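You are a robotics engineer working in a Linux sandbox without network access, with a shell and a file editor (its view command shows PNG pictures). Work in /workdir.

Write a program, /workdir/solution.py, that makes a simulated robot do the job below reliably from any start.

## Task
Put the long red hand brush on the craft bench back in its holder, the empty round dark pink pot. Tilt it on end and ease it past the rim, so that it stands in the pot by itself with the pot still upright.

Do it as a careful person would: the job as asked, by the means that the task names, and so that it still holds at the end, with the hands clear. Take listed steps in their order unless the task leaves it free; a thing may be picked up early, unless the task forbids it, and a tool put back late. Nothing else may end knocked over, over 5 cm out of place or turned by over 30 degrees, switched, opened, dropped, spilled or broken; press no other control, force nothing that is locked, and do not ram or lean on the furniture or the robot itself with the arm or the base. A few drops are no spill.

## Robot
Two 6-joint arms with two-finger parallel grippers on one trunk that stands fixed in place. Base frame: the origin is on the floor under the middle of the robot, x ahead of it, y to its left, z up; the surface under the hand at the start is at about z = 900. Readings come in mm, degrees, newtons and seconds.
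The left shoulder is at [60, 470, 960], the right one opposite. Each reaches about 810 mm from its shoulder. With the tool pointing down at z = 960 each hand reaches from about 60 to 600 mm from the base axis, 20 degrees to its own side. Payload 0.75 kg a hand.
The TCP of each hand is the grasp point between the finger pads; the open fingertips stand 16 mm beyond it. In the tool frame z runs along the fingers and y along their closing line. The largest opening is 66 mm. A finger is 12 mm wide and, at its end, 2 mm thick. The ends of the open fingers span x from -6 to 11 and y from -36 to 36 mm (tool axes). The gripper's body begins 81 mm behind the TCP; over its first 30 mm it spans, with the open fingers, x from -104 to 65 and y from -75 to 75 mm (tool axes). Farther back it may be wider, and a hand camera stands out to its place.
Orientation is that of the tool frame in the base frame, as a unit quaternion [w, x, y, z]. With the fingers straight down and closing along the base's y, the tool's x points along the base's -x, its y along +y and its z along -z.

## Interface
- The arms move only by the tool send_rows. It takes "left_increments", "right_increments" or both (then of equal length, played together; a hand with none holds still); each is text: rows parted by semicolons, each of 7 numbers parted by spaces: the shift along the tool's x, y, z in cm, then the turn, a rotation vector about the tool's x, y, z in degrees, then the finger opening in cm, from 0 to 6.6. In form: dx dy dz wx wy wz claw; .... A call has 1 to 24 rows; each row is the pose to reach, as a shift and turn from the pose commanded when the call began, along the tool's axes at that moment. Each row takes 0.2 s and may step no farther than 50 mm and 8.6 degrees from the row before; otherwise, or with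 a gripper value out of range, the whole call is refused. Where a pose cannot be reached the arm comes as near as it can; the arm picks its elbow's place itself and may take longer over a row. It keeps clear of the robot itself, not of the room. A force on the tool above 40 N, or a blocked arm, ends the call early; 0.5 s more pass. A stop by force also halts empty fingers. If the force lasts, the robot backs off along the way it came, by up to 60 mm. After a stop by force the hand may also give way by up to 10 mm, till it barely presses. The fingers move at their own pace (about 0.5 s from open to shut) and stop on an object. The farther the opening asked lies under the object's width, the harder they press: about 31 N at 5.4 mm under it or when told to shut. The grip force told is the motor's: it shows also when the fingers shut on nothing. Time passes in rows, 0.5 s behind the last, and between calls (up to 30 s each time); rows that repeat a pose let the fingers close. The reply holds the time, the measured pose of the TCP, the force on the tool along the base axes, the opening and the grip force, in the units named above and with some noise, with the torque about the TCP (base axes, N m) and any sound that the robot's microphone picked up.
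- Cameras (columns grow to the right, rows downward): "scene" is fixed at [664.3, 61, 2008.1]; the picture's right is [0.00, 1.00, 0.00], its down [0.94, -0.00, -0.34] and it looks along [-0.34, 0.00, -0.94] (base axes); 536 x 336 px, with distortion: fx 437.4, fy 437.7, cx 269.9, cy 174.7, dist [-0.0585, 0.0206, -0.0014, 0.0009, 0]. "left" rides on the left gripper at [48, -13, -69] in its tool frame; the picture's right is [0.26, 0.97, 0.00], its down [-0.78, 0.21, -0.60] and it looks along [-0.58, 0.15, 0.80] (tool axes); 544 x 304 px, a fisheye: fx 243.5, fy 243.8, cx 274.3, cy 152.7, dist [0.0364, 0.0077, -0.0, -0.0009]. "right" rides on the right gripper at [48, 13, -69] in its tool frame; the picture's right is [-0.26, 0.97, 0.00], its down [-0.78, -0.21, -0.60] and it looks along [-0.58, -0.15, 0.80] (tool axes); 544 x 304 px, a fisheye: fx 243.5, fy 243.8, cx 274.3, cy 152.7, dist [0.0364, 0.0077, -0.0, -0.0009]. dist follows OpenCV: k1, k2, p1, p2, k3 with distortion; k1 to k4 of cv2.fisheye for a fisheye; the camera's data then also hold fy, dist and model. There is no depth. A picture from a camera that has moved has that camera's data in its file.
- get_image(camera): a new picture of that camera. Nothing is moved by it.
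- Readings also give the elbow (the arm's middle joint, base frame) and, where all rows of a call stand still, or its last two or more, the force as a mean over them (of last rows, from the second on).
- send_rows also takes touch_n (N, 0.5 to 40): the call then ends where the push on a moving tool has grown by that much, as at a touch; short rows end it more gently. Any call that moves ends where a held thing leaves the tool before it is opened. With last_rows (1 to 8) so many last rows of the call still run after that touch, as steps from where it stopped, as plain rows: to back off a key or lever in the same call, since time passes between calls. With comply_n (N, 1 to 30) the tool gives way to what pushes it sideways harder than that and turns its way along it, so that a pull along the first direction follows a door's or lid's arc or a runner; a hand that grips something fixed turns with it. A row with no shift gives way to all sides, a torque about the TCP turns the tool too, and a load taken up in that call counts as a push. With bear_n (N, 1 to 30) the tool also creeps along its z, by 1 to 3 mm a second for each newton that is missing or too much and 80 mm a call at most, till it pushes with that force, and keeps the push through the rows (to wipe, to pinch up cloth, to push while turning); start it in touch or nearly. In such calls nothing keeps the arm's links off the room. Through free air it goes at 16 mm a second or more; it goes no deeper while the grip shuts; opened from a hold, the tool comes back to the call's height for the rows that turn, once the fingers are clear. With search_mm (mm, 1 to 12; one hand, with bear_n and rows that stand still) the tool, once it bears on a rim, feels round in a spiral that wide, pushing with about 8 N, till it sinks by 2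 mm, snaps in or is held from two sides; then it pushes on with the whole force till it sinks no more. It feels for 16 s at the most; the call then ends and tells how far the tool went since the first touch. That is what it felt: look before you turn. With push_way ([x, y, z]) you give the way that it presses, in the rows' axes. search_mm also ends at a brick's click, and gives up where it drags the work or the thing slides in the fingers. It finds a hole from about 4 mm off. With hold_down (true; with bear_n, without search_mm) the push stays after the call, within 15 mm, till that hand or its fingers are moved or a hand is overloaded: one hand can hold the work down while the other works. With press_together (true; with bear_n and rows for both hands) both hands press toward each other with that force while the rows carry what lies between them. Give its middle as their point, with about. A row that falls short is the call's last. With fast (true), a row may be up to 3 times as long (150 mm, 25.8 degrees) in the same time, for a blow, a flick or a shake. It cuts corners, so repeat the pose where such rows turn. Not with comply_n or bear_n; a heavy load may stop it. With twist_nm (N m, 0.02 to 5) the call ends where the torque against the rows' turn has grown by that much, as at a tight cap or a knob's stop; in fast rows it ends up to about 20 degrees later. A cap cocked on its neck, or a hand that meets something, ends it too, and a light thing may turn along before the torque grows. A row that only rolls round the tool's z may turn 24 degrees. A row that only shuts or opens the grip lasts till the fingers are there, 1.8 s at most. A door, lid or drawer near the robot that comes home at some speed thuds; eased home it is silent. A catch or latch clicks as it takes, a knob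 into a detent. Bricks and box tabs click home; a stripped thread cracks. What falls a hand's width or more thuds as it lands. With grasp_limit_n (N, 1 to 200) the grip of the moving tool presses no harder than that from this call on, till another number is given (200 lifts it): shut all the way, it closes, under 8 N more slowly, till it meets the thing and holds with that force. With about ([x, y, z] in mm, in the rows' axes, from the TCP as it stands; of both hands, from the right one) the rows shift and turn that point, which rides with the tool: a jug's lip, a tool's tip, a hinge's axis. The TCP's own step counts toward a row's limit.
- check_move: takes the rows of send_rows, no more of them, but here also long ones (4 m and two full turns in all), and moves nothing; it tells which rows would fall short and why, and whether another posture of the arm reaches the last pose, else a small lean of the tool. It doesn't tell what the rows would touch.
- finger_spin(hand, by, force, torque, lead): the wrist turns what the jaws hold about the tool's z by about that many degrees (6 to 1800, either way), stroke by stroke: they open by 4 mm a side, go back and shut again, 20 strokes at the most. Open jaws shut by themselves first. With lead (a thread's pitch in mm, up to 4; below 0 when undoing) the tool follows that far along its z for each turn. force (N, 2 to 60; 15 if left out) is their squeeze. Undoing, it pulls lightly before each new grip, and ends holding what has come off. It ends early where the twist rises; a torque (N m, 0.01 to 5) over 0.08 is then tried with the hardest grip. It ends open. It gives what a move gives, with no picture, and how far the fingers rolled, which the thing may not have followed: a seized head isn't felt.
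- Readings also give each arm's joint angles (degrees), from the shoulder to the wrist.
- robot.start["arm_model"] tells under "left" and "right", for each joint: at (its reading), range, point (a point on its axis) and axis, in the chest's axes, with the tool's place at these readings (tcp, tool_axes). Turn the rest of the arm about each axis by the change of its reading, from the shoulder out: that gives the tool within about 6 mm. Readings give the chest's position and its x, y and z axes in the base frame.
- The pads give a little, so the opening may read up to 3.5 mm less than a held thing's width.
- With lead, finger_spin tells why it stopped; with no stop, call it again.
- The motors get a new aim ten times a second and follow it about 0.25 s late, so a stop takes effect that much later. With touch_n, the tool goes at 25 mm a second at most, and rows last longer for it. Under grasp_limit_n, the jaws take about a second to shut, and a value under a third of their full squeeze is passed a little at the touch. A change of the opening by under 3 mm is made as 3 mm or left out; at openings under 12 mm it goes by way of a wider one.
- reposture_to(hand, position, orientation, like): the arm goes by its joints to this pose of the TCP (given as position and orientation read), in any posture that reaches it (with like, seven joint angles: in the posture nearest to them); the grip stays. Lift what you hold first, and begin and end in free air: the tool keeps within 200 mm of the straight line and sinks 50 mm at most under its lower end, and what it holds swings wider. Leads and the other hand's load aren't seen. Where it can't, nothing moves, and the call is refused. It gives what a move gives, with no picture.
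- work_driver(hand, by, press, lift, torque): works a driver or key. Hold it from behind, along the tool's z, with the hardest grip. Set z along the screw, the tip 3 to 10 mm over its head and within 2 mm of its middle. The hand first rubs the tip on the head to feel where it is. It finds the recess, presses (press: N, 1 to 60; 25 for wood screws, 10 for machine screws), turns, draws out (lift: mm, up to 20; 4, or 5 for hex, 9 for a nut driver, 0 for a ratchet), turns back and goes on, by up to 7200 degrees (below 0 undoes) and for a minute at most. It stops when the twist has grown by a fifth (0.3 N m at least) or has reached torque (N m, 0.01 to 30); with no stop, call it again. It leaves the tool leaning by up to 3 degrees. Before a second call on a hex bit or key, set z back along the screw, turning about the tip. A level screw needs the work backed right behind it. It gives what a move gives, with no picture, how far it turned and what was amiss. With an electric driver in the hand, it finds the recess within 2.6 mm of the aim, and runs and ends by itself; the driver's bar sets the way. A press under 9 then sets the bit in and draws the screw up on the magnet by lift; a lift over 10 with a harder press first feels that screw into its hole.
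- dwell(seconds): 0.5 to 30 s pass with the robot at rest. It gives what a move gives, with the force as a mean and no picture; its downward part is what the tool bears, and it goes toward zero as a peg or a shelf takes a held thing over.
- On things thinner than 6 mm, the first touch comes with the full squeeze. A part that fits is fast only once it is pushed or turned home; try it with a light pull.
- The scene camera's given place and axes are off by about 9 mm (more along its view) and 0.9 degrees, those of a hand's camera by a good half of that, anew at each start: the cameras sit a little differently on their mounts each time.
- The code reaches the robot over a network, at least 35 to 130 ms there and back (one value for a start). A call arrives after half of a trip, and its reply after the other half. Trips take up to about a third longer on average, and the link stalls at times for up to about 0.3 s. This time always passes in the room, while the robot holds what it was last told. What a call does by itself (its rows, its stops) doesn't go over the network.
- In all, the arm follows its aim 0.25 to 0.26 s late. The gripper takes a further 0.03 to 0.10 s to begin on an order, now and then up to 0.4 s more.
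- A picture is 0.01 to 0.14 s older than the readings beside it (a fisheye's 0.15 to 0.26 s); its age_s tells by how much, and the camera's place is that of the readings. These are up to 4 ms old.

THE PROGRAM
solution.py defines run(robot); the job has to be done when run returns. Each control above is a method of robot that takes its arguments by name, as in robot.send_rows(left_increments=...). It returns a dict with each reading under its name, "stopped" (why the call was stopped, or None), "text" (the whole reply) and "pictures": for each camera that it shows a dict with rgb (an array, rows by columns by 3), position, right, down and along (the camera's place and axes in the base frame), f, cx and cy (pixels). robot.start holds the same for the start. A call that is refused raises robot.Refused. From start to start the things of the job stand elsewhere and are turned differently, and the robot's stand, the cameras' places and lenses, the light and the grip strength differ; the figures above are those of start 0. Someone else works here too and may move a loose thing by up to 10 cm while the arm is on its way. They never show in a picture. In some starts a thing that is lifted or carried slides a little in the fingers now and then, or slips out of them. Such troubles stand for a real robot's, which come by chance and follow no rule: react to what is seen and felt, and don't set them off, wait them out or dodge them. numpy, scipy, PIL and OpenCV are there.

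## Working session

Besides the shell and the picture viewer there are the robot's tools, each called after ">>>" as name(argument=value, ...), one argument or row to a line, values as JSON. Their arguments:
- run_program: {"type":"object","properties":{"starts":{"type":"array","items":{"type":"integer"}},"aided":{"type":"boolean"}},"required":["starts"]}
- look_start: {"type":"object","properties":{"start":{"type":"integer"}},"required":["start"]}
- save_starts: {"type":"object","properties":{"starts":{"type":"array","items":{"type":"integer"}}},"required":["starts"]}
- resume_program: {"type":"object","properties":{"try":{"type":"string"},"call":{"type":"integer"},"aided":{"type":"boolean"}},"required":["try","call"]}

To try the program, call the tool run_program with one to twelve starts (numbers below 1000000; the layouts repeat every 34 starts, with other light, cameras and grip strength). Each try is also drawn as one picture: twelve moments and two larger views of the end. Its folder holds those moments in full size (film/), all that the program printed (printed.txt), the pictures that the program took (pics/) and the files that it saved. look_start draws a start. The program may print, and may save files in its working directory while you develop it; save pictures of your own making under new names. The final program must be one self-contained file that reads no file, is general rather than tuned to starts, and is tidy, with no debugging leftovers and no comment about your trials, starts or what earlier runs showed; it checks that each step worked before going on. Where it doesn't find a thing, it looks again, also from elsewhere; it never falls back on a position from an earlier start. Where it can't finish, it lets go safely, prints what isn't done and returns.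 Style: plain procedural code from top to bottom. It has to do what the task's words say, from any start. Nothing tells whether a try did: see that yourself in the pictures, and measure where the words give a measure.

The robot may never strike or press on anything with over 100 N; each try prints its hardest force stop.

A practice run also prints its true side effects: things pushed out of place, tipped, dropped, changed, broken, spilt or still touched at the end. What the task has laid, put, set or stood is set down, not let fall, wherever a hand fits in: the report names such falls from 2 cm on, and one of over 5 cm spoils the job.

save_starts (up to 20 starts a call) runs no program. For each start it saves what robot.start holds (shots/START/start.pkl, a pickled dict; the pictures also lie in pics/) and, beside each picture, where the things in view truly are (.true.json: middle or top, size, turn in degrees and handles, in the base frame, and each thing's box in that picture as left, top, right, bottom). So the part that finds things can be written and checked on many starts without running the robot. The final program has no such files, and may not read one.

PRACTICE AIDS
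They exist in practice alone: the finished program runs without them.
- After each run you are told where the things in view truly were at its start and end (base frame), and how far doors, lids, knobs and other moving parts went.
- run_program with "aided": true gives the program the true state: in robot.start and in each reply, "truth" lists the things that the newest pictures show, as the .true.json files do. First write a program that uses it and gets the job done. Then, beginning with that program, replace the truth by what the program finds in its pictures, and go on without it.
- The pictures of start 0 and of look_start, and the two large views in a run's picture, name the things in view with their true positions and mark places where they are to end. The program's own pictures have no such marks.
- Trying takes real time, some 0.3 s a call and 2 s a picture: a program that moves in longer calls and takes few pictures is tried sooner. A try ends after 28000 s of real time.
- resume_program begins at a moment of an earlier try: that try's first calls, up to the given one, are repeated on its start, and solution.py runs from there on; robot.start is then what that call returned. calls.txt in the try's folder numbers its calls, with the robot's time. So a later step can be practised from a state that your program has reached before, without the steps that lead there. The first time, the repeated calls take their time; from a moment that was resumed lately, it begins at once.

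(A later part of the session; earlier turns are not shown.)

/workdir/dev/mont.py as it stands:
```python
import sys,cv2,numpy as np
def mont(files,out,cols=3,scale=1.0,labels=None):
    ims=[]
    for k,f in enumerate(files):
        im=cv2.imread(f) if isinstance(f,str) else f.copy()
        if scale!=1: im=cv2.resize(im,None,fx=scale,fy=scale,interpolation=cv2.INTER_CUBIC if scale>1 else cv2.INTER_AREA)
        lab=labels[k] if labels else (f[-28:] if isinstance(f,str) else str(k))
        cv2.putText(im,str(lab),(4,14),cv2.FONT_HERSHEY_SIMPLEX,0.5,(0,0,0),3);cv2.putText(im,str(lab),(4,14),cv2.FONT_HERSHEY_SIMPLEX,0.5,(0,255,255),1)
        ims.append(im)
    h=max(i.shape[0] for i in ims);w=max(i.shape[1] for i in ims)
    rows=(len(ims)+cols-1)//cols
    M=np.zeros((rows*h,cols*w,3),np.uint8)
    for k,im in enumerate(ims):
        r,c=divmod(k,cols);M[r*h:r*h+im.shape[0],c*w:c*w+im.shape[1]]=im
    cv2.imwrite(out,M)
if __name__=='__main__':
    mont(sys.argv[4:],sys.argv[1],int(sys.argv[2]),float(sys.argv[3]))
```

View /workdir/dev/m1.png

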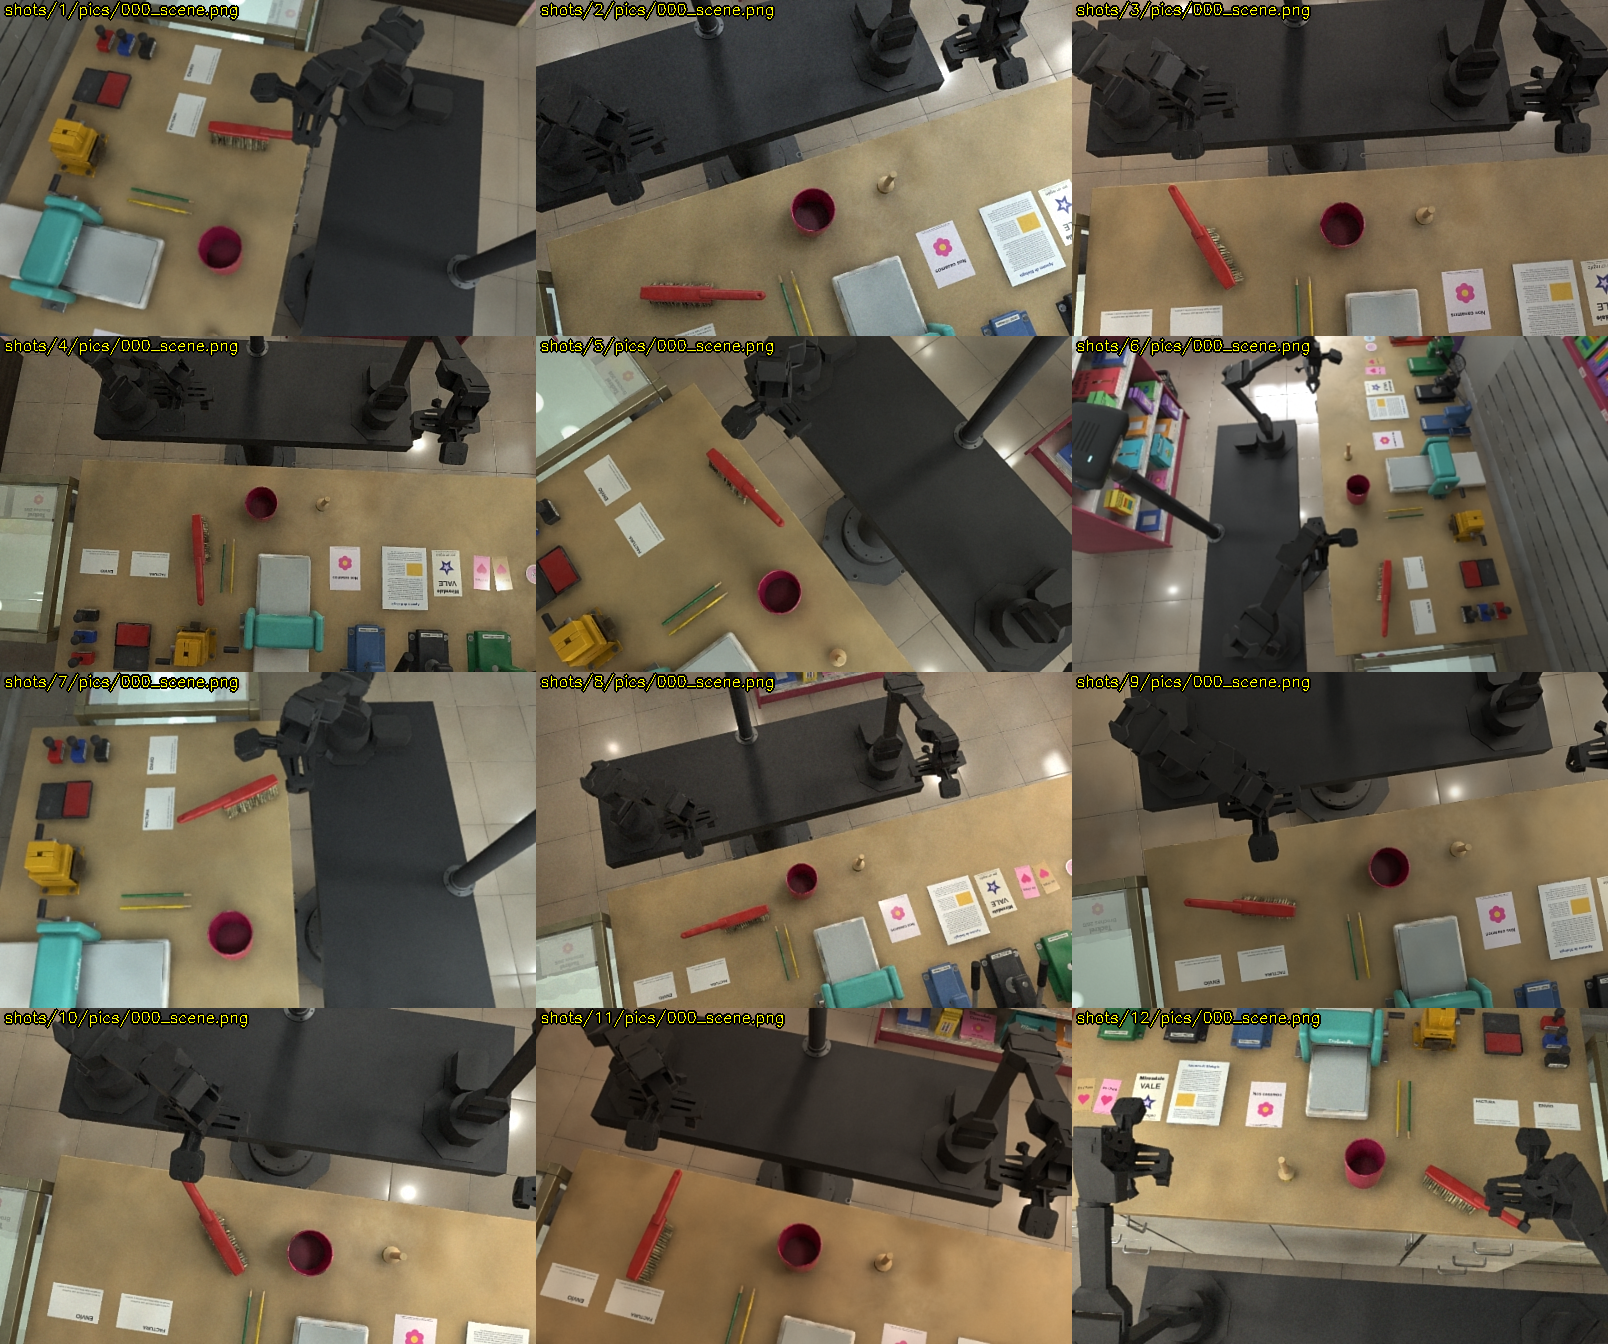

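```bash
cd /workdir; python3 -c "
import json,pickle
for i in range(40):
    th={}
    for c in ['scene','left','right']:
        for t in json.load(open(f'shots/{i}/pics/000_{c}.true.json'))['things']: th[t['name']]=t
    d=pickle.load(open(f'shots/{i}/start.pkl','rb'))
    b=th['hand brush'];p=th['pen pot']
    print(i,b['centre'],b['size'],b['yaw'],b['tilt'],b['handles'],p['centre'],p['size'],d['right_position'],d['chest position'],d['pictures']['scene']['f'],d['pictures']['right']['f'],d['pictures']['right']['rgb'].shape,d['pictures']['right']['model'])
allt={}
for i in range(40):
    for c in ['scene','left','right']:
        ts=json.load(open(f'shots/{i}/pics/000_{c}.true.json'))['things']
        p=[t for t in ts if t['name']=='pen pot'][0]['centre']
        for t in ts: allt[t['name']]=([t['centre'][0]-p[0],t['centre'][1]-p[1],t['centre'][2]],t['size'])
for k,v in allt.items(): print(k,v)
"; python3 dev/mont.py dev/m1.png 3 1 $(for i in 1 2 3 4 5 6 7 13 18; do echo shots/$i/pics/000_right.png; done)
```

```text
0 [442.0, -303.0, 939.0] [284.0, 36.0, 78.0] 58.0 0 [[398.0, -375.0, 963.0]] [450.0, 50.0, 955.0] [100.0, 100.0, 110.0] [290.4, -202.8, 1197.3] [0.1, -0.1, 960.0] 437.4 243.5 (304, 544, 3) fisheye
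1 [376.0, -222.0, 939.0] [284.0, 36.0, 78.0] 3.0 0 [[292.0, -227.0, 963.0]] [400.0, 100.0, 955.0] [100.0, 100.0, 110.0] [255.5, -137.4, 1196.3] [0.0, -0.2, 960.0] 437.4 243.5 (304, 544, 3) fisheye
2 [545.0, -191.0, 939.0] [284.0, 36.0, 78.0] -109.0 0 [[573.0, -111.0, 963.0]] [450.0, 100.0, 955.0] [100.0, 100.0, 110.0] [297.4, -193.5, 1197.3] [-0.1, -0.0, 960.0] 437.4 243.5 (304, 544, 3) fisheye
3 [447.0, -234.0, 939.0] [284.0, 36.0, 78.0] 30.0 0 [[374.0, -276.0, 963.0]] [450.0, 100.0, 955.0] [100.0, 100.0, 110.0] [257.8, -133.0, 1197.2] [-0.1, -0.1, 960.1] 437.4 243.5 (304, 544, 3) fisheye
4 [625.0, -137.0, 939.0] [284.0, 36.0, 78.0] -172.0 0 [[709.0, -125.0, 963.0]] [450.0, 50.0, 955.0] [100.0, 100.0, 110.0] [252.8, -142.4, 1196.8] [0.0, -0.1, 960.2] 316.0 243.5 (304, 544, 3) fisheye
5 [417.0, -217.0, 939.0] [284.0, 36.0, 78.0] -83.0 0 [[406.0, -133.0, 963.0]] [500.0, 50.0, 955.0] [100.0, 100.0, 110.0] [292.0, -201.0, 1197.1] [0.1, -0.1, 960.2] 437.4 243.5 (304, 544, 3) fisheye
6 [508.0, -346.0, 939.0] [284.0, 36.0, 78.0] 79.0 0 [[492.0, -429.0, 963.0]] [450.0, 100.0, 955.0] [100.0, 100.0, 110.0] [289.7, -204.9, 1197.0] [-0.1, 0.2, 959.9] 271.4 243.5 (304, 544, 3) fisheye
7 [409.0, -201.0, 939.0] [284.0, 36.0, 78.0] -154.0 0 [[486.0, -164.0, 963.0]] [400.0, 150.0, 955.0] [100.0, 100.0, 110.0] [260.0, -129.8, 1197.2] [-0.0, 0.1, 960.0] 437.4 243.5 (304, 544, 3) fisheye
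8 [511.0, -216.0, 939.0] [284.0, 36.0, 78.0] 94.0 0 [[517.0, -300.0, 963.0]] [450.0, 50.0, 955.0] [100.0, 100.0, 110.0] [288.2, -207.0, 1197.5] [0.2, -0.0, 960.0] 437.4 243.5 (304, 544, 3) fisheye
9 [491.0, -336.0, 939.0] [284.0, 36.0, 78.0] 76.0 0 [[471.0, -419.0, 963.0]] [450.0, 50.0, 955.0] [100.0, 100.0, 110.0] [294.5, -197.6, 1197.8] [0.1, 0.0, 960.1] 437.1 243.5 (304, 544, 3) fisheye
10 [409.0, -134.0, 939.0] [284.0, 36.0, 78.0] 39.0 0 [[343.0, -187.0, 963.0]] [450.0, 100.0, 955.0] [100.0, 100.0, 110.0] [261.5, -127.1, 1196.7] [0.0, 0.0, 960.0] 437.4 243.5 (304, 544, 3) fisheye
11 [465.0, -249.0, 939.0] [284.0, 36.0, 78.0] -7.0 0 [[380.0, -240.0, 963.0]] [450.0, 100.0, 955.0] [100.0, 100.0, 110.0] [302.7, -184.3, 1197.8] [-0.0, 0.0, 960.2] 437.4 243.5 (304, 544, 3) fisheye
12 [377.0, -229.0, 939.0] [284.0, 36.0, 78.0] 58.0 0 [[333.0, -301.0, 963.0]] [450.0, 50.0, 955.0] [100.0, 100.0, 110.0] [280.1, -217.4, 1197.5] [-0.1, -0.2, 960.1] 437.4 243.5 (304, 544, 3) fisheye
13 [520.0, -252.0, 939.0] [284.0, 36.0, 78.0] 97.0 0 [[530.0, -336.0, 963.0]] [450.0, 100.0, 955.0] [100.0, 100.0, 110.0] [300.2, -469.9, 1158.3] [-0.0, 0.2, 960.0] 415.3 243.5 (304, 544, 3) fisheye
14 [429.0, -359.0, 939.0] [284.0, 36.0, 78.0] 53.0 0 [[378.0, -427.0, 963.0]] [450.0, 50.0, 955.0] [100.0, 100.0, 110.0] [267.2, -232.7, 1197.8] [0.0, 0.1, 960.0] 437.4 243.5 (304, 544, 3) fisheye
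15 [365.0, -247.0, 939.0] [284.0, 36.0, 78.0] -3.0 0 [[281.0, -242.0, 963.0]] [400.0, 150.0, 955.0] [100.0, 100.0, 110.0] [302.8, -184.9, 1197.6] [0.1, -0.1, 960.1] 437.4 243.5 (304, 544, 3) fisheye
16 [448.0, -219.0, 939.0] [284.0, 36.0, 78.0] -154.0 0 [[524.0, -181.0, 963.0]] [450.0, 100.0, 955.0] [100.0, 100.0, 110.0] [253.0, -142.6, 1196.7] [0.1, -0.1, 960.0] 437.4 243.5 (304, 544, 3) fisheye
17 [448.0, -192.0, 939.0] [284.0, 36.0, 78.0] 62.0 0 [[408.0, -266.0, 963.0]] [500.0, 150.0, 955.0] [100.0, 100.0, 110.0] [260.6, -127.9, 1196.8] [0.0, -0.1, 960.1] 437.4 243.5 (304, 544, 3) fisheye
18 [359.0, -105.0, 939.0] [284.0, 36.0, 78.0] -77.0 0 [[340.0, -22.0, 963.0]] [400.0, 100.0, 955.0] [100.0, 100.0, 110.0] [257.2, -134.1, 1197.4] [-0.1, 0.0, 960.0] 437.4 243.5 (304, 544, 3) fisheye
19 [444.0, -328.0, 939.0] [284.0, 36.0, 78.0] 56.0 0 [[397.0, -398.0, 963.0]] [450.0, 100.0, 955.0] [100.0, 100.0, 110.0] [278.1, -219.5, 1197.9] [-0.2, 0.0, 960.0] 333.0 243.5 (304, 544, 3) fisheye
20 [356.0, -167.0, 939.0] [284.0, 36.0, 78.0] 95.0 0 [[363.0, -251.0, 963.0]] [450.0, 100.0, 955.0] [100.0, 100.0, 110.0] [253.2, -142.0, 1197.1] [0.0, 0.1, 960.1] 437.4 243.5 (304, 544, 3) fisheye
21 [329.0, -359.0, 939.0] [284.0, 36.0, 78.0] 78.0 0 [[311.0, -442.0, 963.0]] [400.0, 50.0, 955.0] [100.0, 100.0, 110.0] [301.4, -289.5, 1198.0] [0.0, 0.0, 960.2] 426.4 243.5 (304, 544, 3) fisheye
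22 [440.0, -272.0, 939.0] [284.0, 36.0, 78.0] -165.0 0 [[522.0, -251.0, 963.0]] [450.0, 100.0, 955.0] [100.0, 100.0, 110.0] [289.8, -203.8, 1198.0] [-0.0, 0.0, 960.0] 437.4 243.5 (304, 544, 3) fisheye
23 [494.0, -166.0, 939.0] [284.0, 36.0, 78.0] 83.0 0 [[484.0, -251.0, 963.0]] [450.0, 50.0, 955.0] [100.0, 100.0, 110.0] [261.3, -126.3, 1196.1] [0.0, -0.1, 960.0] 437.4 243.5 (304, 544, 3) fisheye
24 [405.0, -181.0, 939.0] [284.0, 36.0, 78.0] 156.0 0 [[482.0, -215.0, 963.0]] [400.0, 100.0, 955.0] [100.0, 100.0, 110.0] [300.6, -469.8, 1158.0] [0.0, -0.0, 960.0] 437.4 243.5 (304, 544, 3) fisheye
25 [412.0, -179.0, 939.0] [284.0, 36.0, 78.0] 14.0 0 [[330.0, -199.0, 963.0]] [450.0, 50.0, 955.0] [100.0, 100.0, 110.0] [261.6, -125.4, 1196.7] [-0.1, 0.1, 959.9] 437.4 243.5 (304, 544, 3) fisheye
26 [421.0, -75.0, 939.0] [284.0, 36.0, 78.0] 114.0 0 [[455.0, -153.0, 963.0]] [450.0, 150.0, 955.0] [100.0, 100.0, 110.0] [300.8, -469.9, 1158.6] [-0.1, 0.1, 959.7] 437.4 243.5 (304, 544, 3) fisheye
27 [392.0, -156.0, 939.0] [284.0, 36.0, 78.0] 91.0 0 [[392.0, -241.0, 963.0]] [450.0, 100.0, 955.0] [100.0, 100.0, 110.0] [263.6, -122.5, 1196.0] [0.1, 0.0, 960.0] 437.4 243.5 (304, 544, 3) fisheye
28 [404.0, -167.0, 939.0] [284.0, 36.0, 78.0] -99.0 0 [[418.0, -83.0, 963.0]] [450.0, 50.0, 955.0] [100.0, 100.0, 110.0] [257.2, -134.8, 1197.2] [-0.1, 0.1, 960.0] 437.4 243.5 (304, 544, 3) fisheye
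29 [495.0, -238.0, 939.0] [284.0, 36.0, 78.0] 115.0 0 [[531.0, -315.0, 963.0]] [450.0, 50.0, 955.0] [100.0, 100.0, 110.0] [292.2, -200.2, 1197.5] [-0.1, -0.1, 960.0] 437.4 243.5 (304, 544, 3) fisheye
30 [464.0, -224.0, 939.0] [284.0, 36.0, 78.0] 154.0 0 [[540.0, -261.0, 963.0]] [450.0, 100.0, 955.0] [100.0, 100.0, 110.0] [302.1, -186.3, 1197.7] [0.0, 0.1, 959.8] 437.4 243.5 (304, 544, 3) fisheye
31 [479.0, -192.0, 939.0] [284.0, 36.0, 78.0] -21.0 0 [[400.0, -162.0, 963.0]] [500.0, 100.0, 955.0] [100.0, 100.0, 110.0] [301.9, -186.2, 1197.0] [0.1, 0.1, 959.9] 437.4 243.5 (304, 544, 3) fisheye
32 [390.0, -316.0, 939.0] [284.0, 36.0, 78.0] 43.0 0 [[328.0, -374.0, 963.0]] [450.0, 100.0, 955.0] [100.0, 100.0, 110.0] [251.5, -145.5, 1197.2] [-0.1, 0.2, 960.1] 437.4 243.5 (304, 544, 3) fisheye
33 [534.0, -118.0, 939.0] [284.0, 36.0, 78.0] -178.0 0 [[618.0, -115.0, 963.0]] [450.0, 100.0, 955.0] [100.0, 100.0, 110.0] [300.5, -470.7, 1158.1] [0.1, -0.0, 960.0] 404.3 243.5 (304, 544, 3) fisheye
34 [442.0, -303.0, 939.0] [284.0, 36.0, 78.0] 58.0 0 [[398.0, -375.0, 963.0]] [450.0, 50.0, 955.0] [100.0, 100.0, 110.0] [280.1, -217.1, 1197.1] [0.1, 0.1, 959.9] 437.4 243.5 (304, 544, 3) fisheye
35 [376.0, -222.0, 939.0] [284.0, 36.0, 78.0] 3.0 0 [[292.0, -227.0, 963.0]] [400.0, 100.0, 955.0] [100.0, 100.0, 110.0] [301.5, -186.6, 1196.9] [-0.0, -0.0, 959.9] 437.4 243.5 (304, 544, 3) fisheye
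36 [545.0, -191.0, 939.0] [284.0, 36.0, 78.0] -109.0 0 [[573.0, -111.0, 963.0]] [450.0, 100.0, 955.0] [100.0, 100.0, 110.0] [258.5, -132.2, 1197.2] [0.2, -0.0, 959.9] 390.5 243.5 (304, 544, 3) fisheye
37 [448.0, -233.0, 939.0] [284.0, 36.0, 78.0] 30.0 0 [[374.0, -276.0, 963.0]] [450.0, 100.0, 955.0] [100.0, 100.0, 110.0] [300.6, -470.3, 1158.3] [0.1, 0.2, 960.0] 437.4 243.5 (304, 544, 3) fisheye
38 [625.0, -137.0, 939.0] [284.0, 36.0, 78.0] -172.0 0 [[709.0, -126.0, 963.0]] [450.0, 50.0, 955.0] [100.0, 100.0, 110.0] [240.7, -670.8, 1188.6] [-0.2, 0.1, 960.1] 388.1 243.5 (304, 544, 3) fisheye
39 [416.0, -217.0, 939.0] [284.0, 36.0, 78.0] -83.0 0 [[406.0, -133.0, 963.0]] [500.0, 50.0, 955.0] [100.0, 100.0, 110.0] [292.6, -199.7, 1197.3] [0.0, 0.2, 959.9] 437.4 243.5 (304, 544, 3) fisheye
hand brush ([-84.0, -267.0, 939.0], [284.0, 36.0, 78.0])
pen pot ([0.0, 0.0, 955.0], [100.0, 100.0, 110.0])
paint dauber ([-20.0, 200.0, 955.0], [42.0, 42.0, 110.0])
wedding card ([185.0, 280.0, 900.0], [100.0, 140.0, 1.0])
lecture notes ([210.0, 475.0, 903.0], [148.0, 200.0, 7.0])
box of staples ([5.0, -810.0, 831.0], [190.0, 110.0, 42.0])
parcel label ([200.0, -530.0, 900.0], [125.0, 80.0, 1.0])
invoice card ([200.0, -360.0, 900.0], [125.0, 80.0, 1.0])
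blunt green pencil ([192.0, -118.0, 903.0], [8.0, 7.0, 175.0])
```

View /workdir/dev/m1.png

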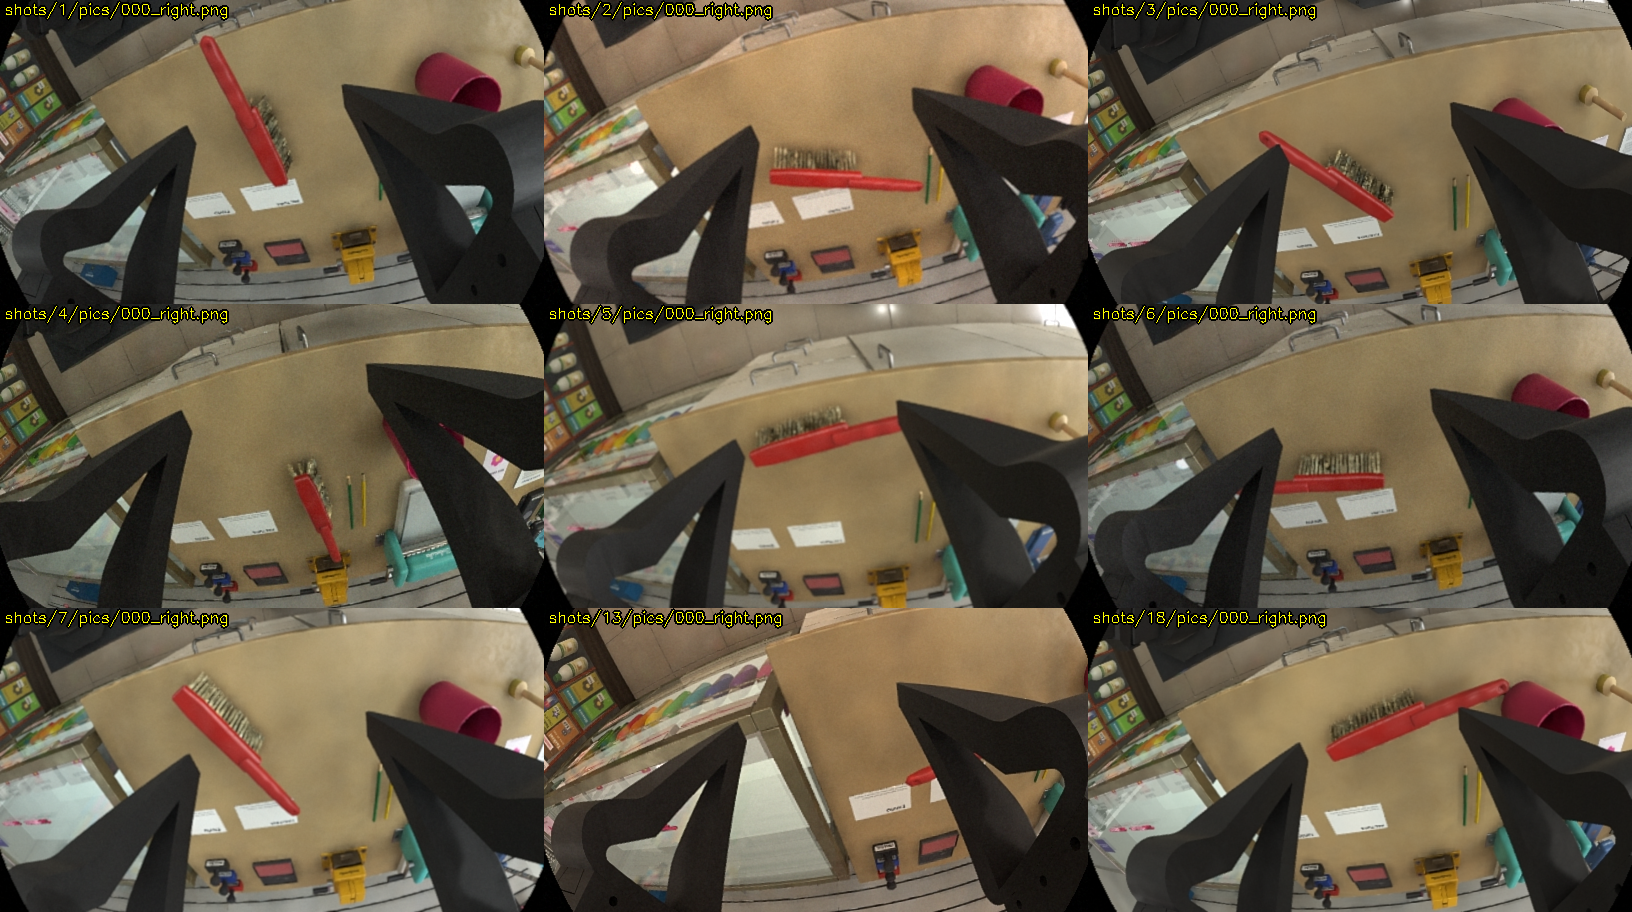

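```bash
cd /workdir; python3 -c "
import cv2,json,sys
sys.path.insert(0,'dev')
from mont import mont
ims=[]
for i,c in [(2,'right'),(18,'right'),(1,'right'),(20,'right'),(27,'right'),(2,'scene')]:
    im=cv2.imread(f'shots/{i}/pics/000_{c}.png')
    t=[t for t in json.load(open(f'shots/{i}/pics/000_{c}.true.json'))['things'] if t['name']=='hand brush'][0]
    b=t['box'];cx=(b[0]+b[2])/2;cy=(b[1]+b[3])/2
    cv2.rectangle(im,(b[0],b[1]),(b[2],b[3]),(0,255,0),1)
    ims.append(cv2.getRectSubPix(im,(220,140),(int(cx)+.5,int(cy)+.5)))
mont(ims,'dev/m1.png',2,3.2)
"
```

```text
(no output)
```

View /workdir/dev/m1.png

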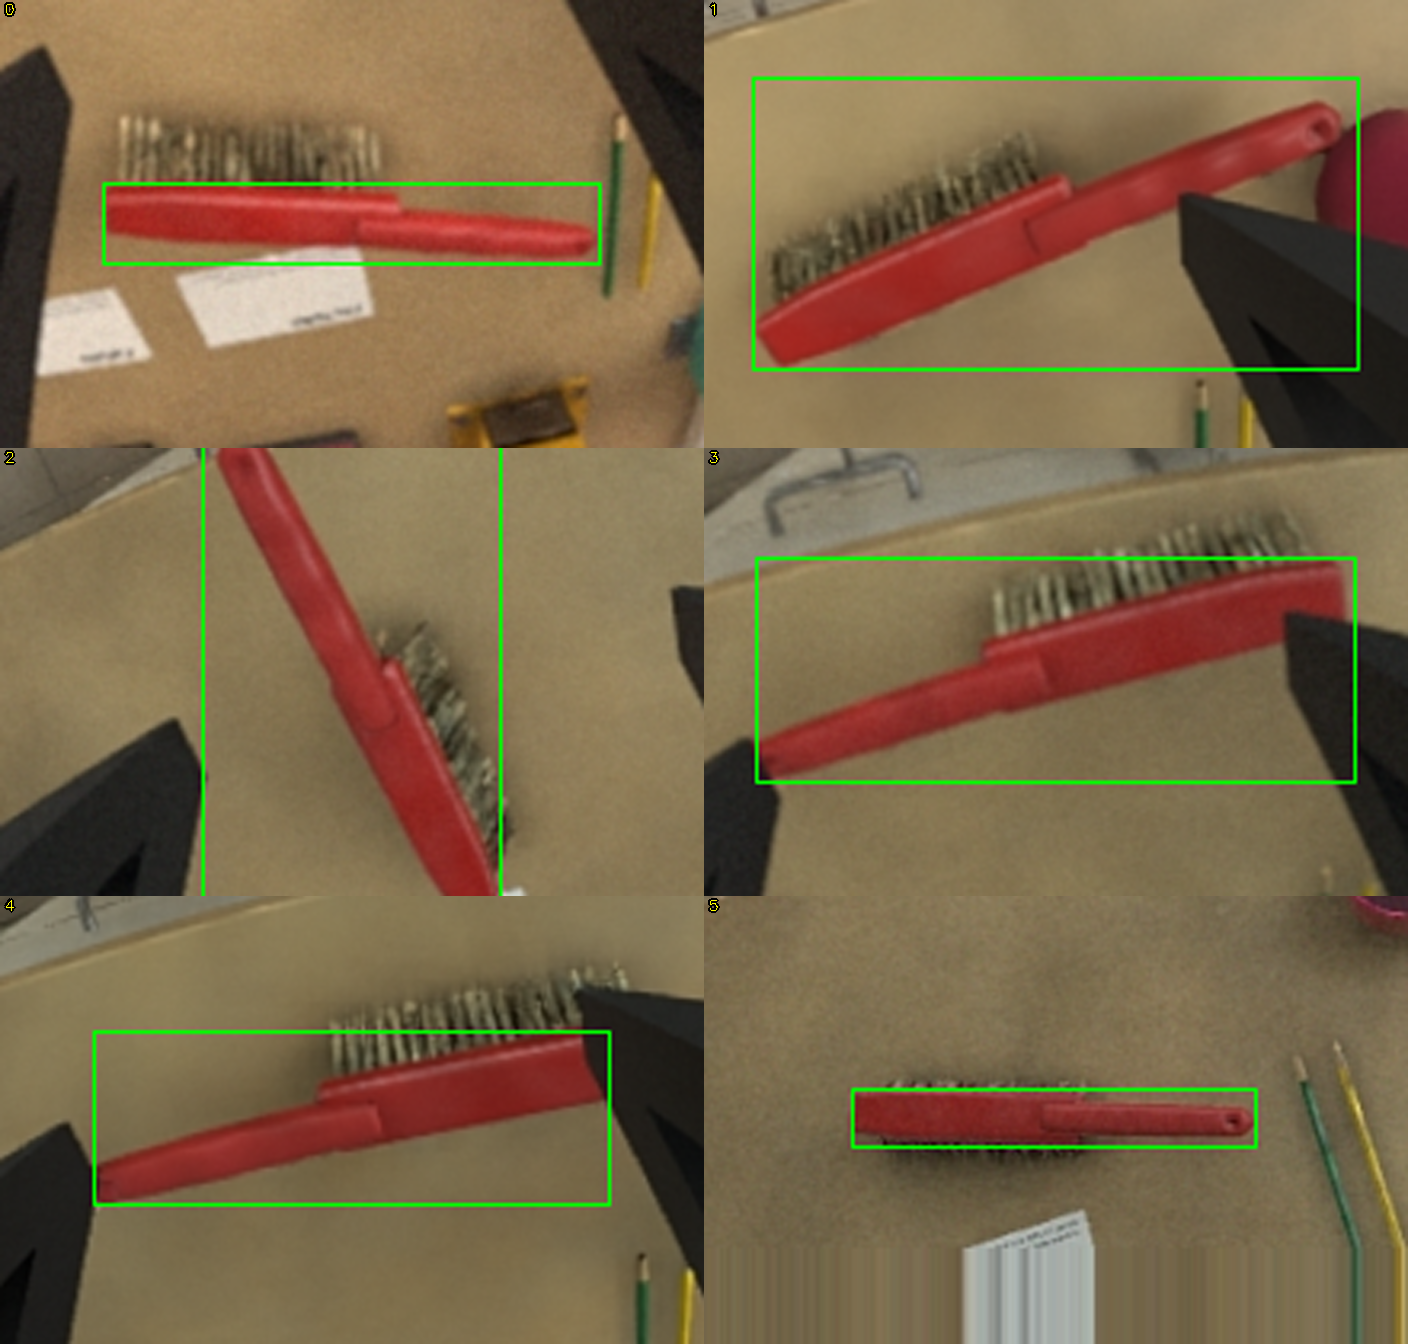

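```bash
cd /workdir; cat > dev/lib0.py <<'E'
import numpy as np, pickle
from scipy.spatial.transform import Rotation as Rot
UP=np.array([0,0,1.])
def rv(v): return Rot.from_rotvec(v).as_matrix()
def tovec(R): return Rot.from_matrix(R).as_rotvec()
def pose(r,h):
    w,x,y,z=r[h+'_orientation']; return np.array(r[h+'_position'],float),Rot.from_quat([x,y,z,w]).as_matrix()
def quat(R):
    x,y,z,w=Rot.from_matrix(R).as_quat(); return [float(w),float(x),float(y),float(z)]
def fk(m,q,chest=np.array([0,0,960.])):
    R=np.eye(3);t=chest.copy();ax=[];pts=[]
    for a,p,q0,qi in zip(m['axis'],m['point'],m['at'],q):
        a=np.array(a);p=np.array(p)
        ax.append(R@a);pts.append(R@p+t)
        S=rv(a*np.radians(qi-q0)); t=t+R@(p-S@p); R=R@S
    T=Rot.from_matrix(np.array(m['tool_axes']).T).as_matrix()
    return R@np.array(m['tcp'])+t,R@T,np.array(ax),np.array(pts)
def ik(m,p,R,q0,it=60):
    q=np.array(q0,float);rg=np.array(m['range'])
    for _ in range(it):
        pp,RR,ax,pts=fk(m,q)
        e=np.r_[p-pp,200*tovec(R@RR.T)]
        if np.linalg.norm(e)<0.3: return q
        J=np.vstack([np.cross(ax,pp-pts).T,200*ax.T])
        dq=np.degrees(np.linalg.solve(J.T@J+25*np.eye(7),J.T@e))
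        q=np.clip(q+dq*min(1,25/abs(dq).max()),rg[:,0],rg[:,1])
    return None
def toolR(head_deg,pitch_deg):
    """-x of tool points along heading when fingers are down; pitch>0 lowers the -x side"""
    h=np.radians(head_deg);d=np.array([np.cos(h),np.sin(h),0])
    R=np.column_stack([-d,np.cross(-UP,-d),-UP])
    return R@rv(np.array([0,np.radians(pitch_deg),0]))
def rows(robot,r,h,p,R,claw,step=30,astep=7,hold=1,**kw):
    p0,R0=pose(r,h);d=R0.T@(p-p0);w=np.degrees(tovec(R0.T@R))
    n=int(max(1,np.ceil(max(np.linalg.norm(d)/step,np.linalg.norm(w)/astep))));n=min(n,24-hold)
    fr=[k/n for k in range(1,n+1)]+[1]*hold
    txt='; '.join(' '.join('%.3f'%v for v in [*(d*f/10),*(w*f),claw/10]) for f in fr)
    return robot.send_rows(**{h+'_increments':txt},**kw)
def err(r,h,p,R):
    p0,R0=pose(r,h);return np.round(p0-p,1),np.round(np.degrees(tovec(R0@R.T)),1)
E
cp dev/lib0.py solution.py; cat >> solution.py <<'E'
def run(robot):
    import os,time
    print(os.getcwd(), os.path.exists('/workdir/dev/lib0.py'))
    r=robot.start;log=[('start',r)];M=r['arm_model']
    th={t['name']:t for t in (r['truth'] if isinstance(r['truth'],list) else r['truth']['things'])}
    b=th['hand brush'];c=np.array(b['centre']);yaw=b['yaw'];a=np.array([np.cos(np.radians(yaw)),np.sin(np.radians(yaw)),0])
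    pot=np.array(th['pen pot']['centre'])
    def rec(tag,r):
        log.append((tag,r));pickle.dump(log,open('log.pkl','wb'))
    def look(h,target,head,pitch,dist,tag):
        R=toolR(head,pitch);s=1 if h=='right' else -1
        cam=np.array([48,13*s,-69.]);al=np.array([-.70,-.18*s,.69])
        p=target-R@(cam+al*dist)
        try:
            r=robot.reposture_to(hand=h,position=p.tolist(),orientation=quat(R))
        except robot.Refused as e:
            print('refused',tag,e);return
        print(tag,p.round(),err(r,h,p,R),r[h+'_joint angles'],r['time'],r[h+'_wrist_force'],list(r['pictures']))
        r=robot.get_image(camera=h);rec(tag,r);return r
    c2=c+[0,0,15]
    look('right',c2,yaw,45,230,'top0')
    look('right',c2,yaw+90,45,200,'top90')
    look('right',c2,yaw+90,0,200,'s90')
    look('right',c2,yaw+90,-20,230,'s90b')
    look('right',c2,yaw,0,260,'e0')
    look('right',c2,yaw-90,0,200,'s-90')
    look('right',c2,yaw-90,-20,230,'s-90b')
    r=look('right',c2,yaw-90,45,200,'top-90')
    print(r['text'])
    print(list(r))
    look('left',pot,-70,20,300,'pot1')
    look('left',pot,-70,0,330,'pot2')
    g=c-35*a;g[2]=958
    R=toolR(yaw,-10)
    r=robot.reposture_to(hand='right',position=(g+[0,0,100]).tolist(),orientation=quat(R))
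    for dz in (100,40,40,0,0):
        r=rows(robot,r,'right',g+[0,0,dz],R,66,step=15);rec('pre%d'%dz,r)
        print(dz,err(r,'right',g+[0,0,dz],R),r['time'],r['right_wrist_force'],list(r['pictures']))
    print(r['text'])
    r=robot.send_rows(right_increments='0 0 0 0 0 0 0;0 0 0 0 0 0 0;0 0 0 0 0 0 0');rec('shut',r);print(r['text'])
    for dz in (30,100,200):
        r=rows(robot,r,'right',g+[0,0,dz],R,0,step=15);rec('lift%d'%dz,r)
        print(dz,err(r,'right',g+[0,0,dz],R),r['time'],r['right_wrist_force'],r['right_finger_gap'],r['right_grip_force'],r['truth'])
    r=robot.dwell(seconds=5);print(r['text'])
    r=robot.get_image(camera='right');rec('dwell',r);print(r['truth'])
    r=rows(robot,r,'right',g+[0,0,0],R,0,step=15);rec('down',r);print(r['text'])
    r=robot.send_rows(right_increments='0 0 0 0 0 0 6.6;0 0 0 0 0 0 6.6;0 0 -4 0 0 0 6.6;0 0 -8 0 0 0 6.6');rec('open',r)
E
python3 -c "
import sys;sys.path.insert(0,'dev')
from lib0 import *
print(toolR(0,0),toolR(0,90).round(2))
d=pickle.load(open('shots/0/start.pkl','rb'));m=d['arm_model']['right']
print(fk(m,d['right_joint angles'])[:2],pose(d,'right'))
d2=pickle.load(open('shots/38/start.pkl','rb'));print(fk(m,d2['right_joint angles'])[:2],pose(d2,'right'))
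"
```

```text
[[-1.  0.  0.]
 [ 0.  1.  0.]
 [ 0.  0. -1.]] [[-0.  0. -1.]
 [ 0.  1.  0.]
 [ 1.  0. -0.]]
(array([ 290.49266537, -202.68643424, 1197.20870895]), array([[-9.99975042e-01, -1.67978401e-04, -7.06303290e-03],
       [-1.18986870e-04,  9.99975937e-01, -6.93617863e-03],
       [ 7.06402807e-03, -6.93516511e-03, -9.99951000e-01]])) (array([ 290.4, -202.8, 1197.3]), array([[-9.99968001e-01, -2.39994000e-05, -7.99980000e-03],
       [ 2.39994000e-05,  9.99982000e-01, -5.99985000e-03],
       [ 7.99980000e-03, -5.99985000e-03, -9.99950001e-01]]))
(array([ 240.79168231, -671.05367211, 1188.69831714]), array([[-0.99981447,  0.00242208, -0.01910937],
       [ 0.00209375,  0.99985017,  0.01718314],
       [ 0.01914812,  0.01713995, -0.99966973]])) (array([ 240.7, -670.8, 1188.6]), array([[-0.99979804,  0.0021796 , -0.01997836],
       [ 0.00181967,  0.99983603,  0.01801672],
       [ 0.02001436,  0.01797673, -0.99963807]]))
```

>>> run_program(
  starts=[0],
  aided=true,
)

```text
start 0: the program crashed; ended at 37 s after 30 calls; force stops 0; side effects: hand brush is still touched; picture: runs/003_start0/film.png
truly, at the start (base frame, mm): hand brush middle [442.0, -303.0, 939.0], turned 58.0 degrees; pen pot middle [450.0, 50.0, 955.0], turned 180.0 degrees; paint dauber middle [430.0, 250.0, 955.0], turned 180.0 degrees
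truly, at the end (base frame, mm): hand brush middle [440.0, -306.0, 1155.0], turned 57.0 degrees; pen pot middle [450.0, 50.0, 955.0], turned 180.0 degrees; paint dauber middle [430.0, 250.0, 955.0], turned 180.0 degrees; invoice card middle [650.0, -310.0, 900.0], turned -90.0 degrees; wedding card middle [635.0, 330.0, 900.0], turned -89.0 degrees; parcel label middle [650.0, -480.0, 900.0], turned -90.0 degrees; embossing mill bed middle [710.0, 130.0, 935.0], slid to 0.0 (shut 0.0, open 220.0); blunt yellow pencil middle [642.0, -38.0, 903.0], turned -90.0 degrees; blunt green pencil middle [642.0, -68.0, 903.0], turned -90.0 degrees
truly, parts that move: stamp drawer slides from 0 (shut) to 396 (open) mm: 0 at the start, 0 to 0 on the way, 0 at the end; shavings tray slides from 0 (shut) to 70 (open) mm: 0 at the start, 0 to 0 on the way, 0 at the end; sharpener crank turns from 0 (shut) to 360 (open) degrees: 0 at the start, 0 to 0 on the way, 0 at the end; embossing mill bed slides from 0 (shut) to 220 (open) mm: 0 at the start, 0 to 0 on the way, 0 at the end
8]
right_position: [418.6, -335.1, 1170.7]
right_orientation: [0.094, -0.484, 0.869, 0.038]
right_wrist_force: [-10.5, -3.3, -12.0]
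right_mean force: [-13.32, -4.23, -14.75]
right_ft_torque: [-0.08, -0.18, -0.02]
right_finger_gap: 20.0
right_grip_force: 31.0
right_joint angles: [17.3, 1.9, 0.0, 66.9, 6.5, 101.4, -39.1]
right_elbow: [125.8, -448.9, 1258.1]
chest position: [0.1, -0.1, 960.0]
chest axes: [[1.0, 0.0, 0.0], [0.0, 1.0, 0.0], [0.0, 0.0, 1.0]]
[{'name': 'hand brush', 'centre': [440.0, -306.0, 1155.0], 'size': [284.0, 36.0, 78.0], 'yaw': 57.0, 'tilt': 2, 'foot_top_z': [1113.0, 1196.0], 'handles': [[393.0, -377.0, 1177.0]]}, {'name': 'pen pot', 'centre': [450.0, 50.0, 955.0], 'size': [100.0, 100.0, 110.0], 'yaw': 180.0, 'tilt': 0, 'foot_top_z': [900.0, 1010.0]}, {'name': 'paint dauber', 'centre': [430.0, 250.0, 955.0], 'size': [42.0, 42.0, 110.0], 'yaw': 180.0, 'tilt': 0, 'foot_top_z': [900.0, 1010.0]}, {'name': 'invoice card', 'centre': [650.0, -310.0, 900.0], 'size': [125.0, 80.0, 1.0], 'yaw': -90.0, 'tilt': 0, 'foot_top_z': [900.0, 901.0]}, {'name': 'wedding card', 'centre': [635.0, 330.0, 900.0], 'size': [100.0, 140.0, 1.0], 'yaw': -89.0, 'tilt': 0, 'foot_top_z': [900.0, 901.0]}, {'name': 'parcel label', 'centre': [650.0, -480.0, 900.0], 'size': [125.0, 80.0, 1.0], 'yaw': -90.0, 'tilt': 0, 'foot_top_z': [900.0, 901.0]}, {'name': 'embossing mill bed', 'centre': [710.0, 130.0, 935.0], 'moves': 'slides', 'axis': [1.0, 0.0, 0.0], 'now': 0.0, 'shut_open': [0.0, 220.0]}, {'name': 'blunt yellow pencil', 'centre': [642.0, -38.0, 903.0], 'size': [8.0, 7.0, 175.0], 'yaw': -90.0, 'tilt': 90, 'foot_top_z': [898.0, 909.0]}, {'name': 'blunt green pencil', 'centre': [642.0, -68.0, 903.0], 'size': [8.0, 7.0, 175.0], 'yaw': -90.0, 'tilt': 90, 'foot_top_z': [898.0, 909.0]}]
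Traceback (most recent call last):
  File "solution.py", line 86, in run
    r=rows(robot,r,'right',g+[0,0,0],R,0,step=15);rec('down',r);print(r['text'])
  File "solution.py", line 34, in rows
    p0,R0=pose(r,h);d=R0.T@(p-p0);w=np.degrees(tovec(R0.T@R))
          ~~~~^^^^^
  File "solution.py", line 7, in pose
    w,x,y,z=r[h+'_orientation']; return np.array(r[h+'_position'],float),Rot.from_quat([x,y,z,w]).as_matrix()
            ~^^^^^^^^^^^^^^^^^^
KeyError: 'right_orientation'
```

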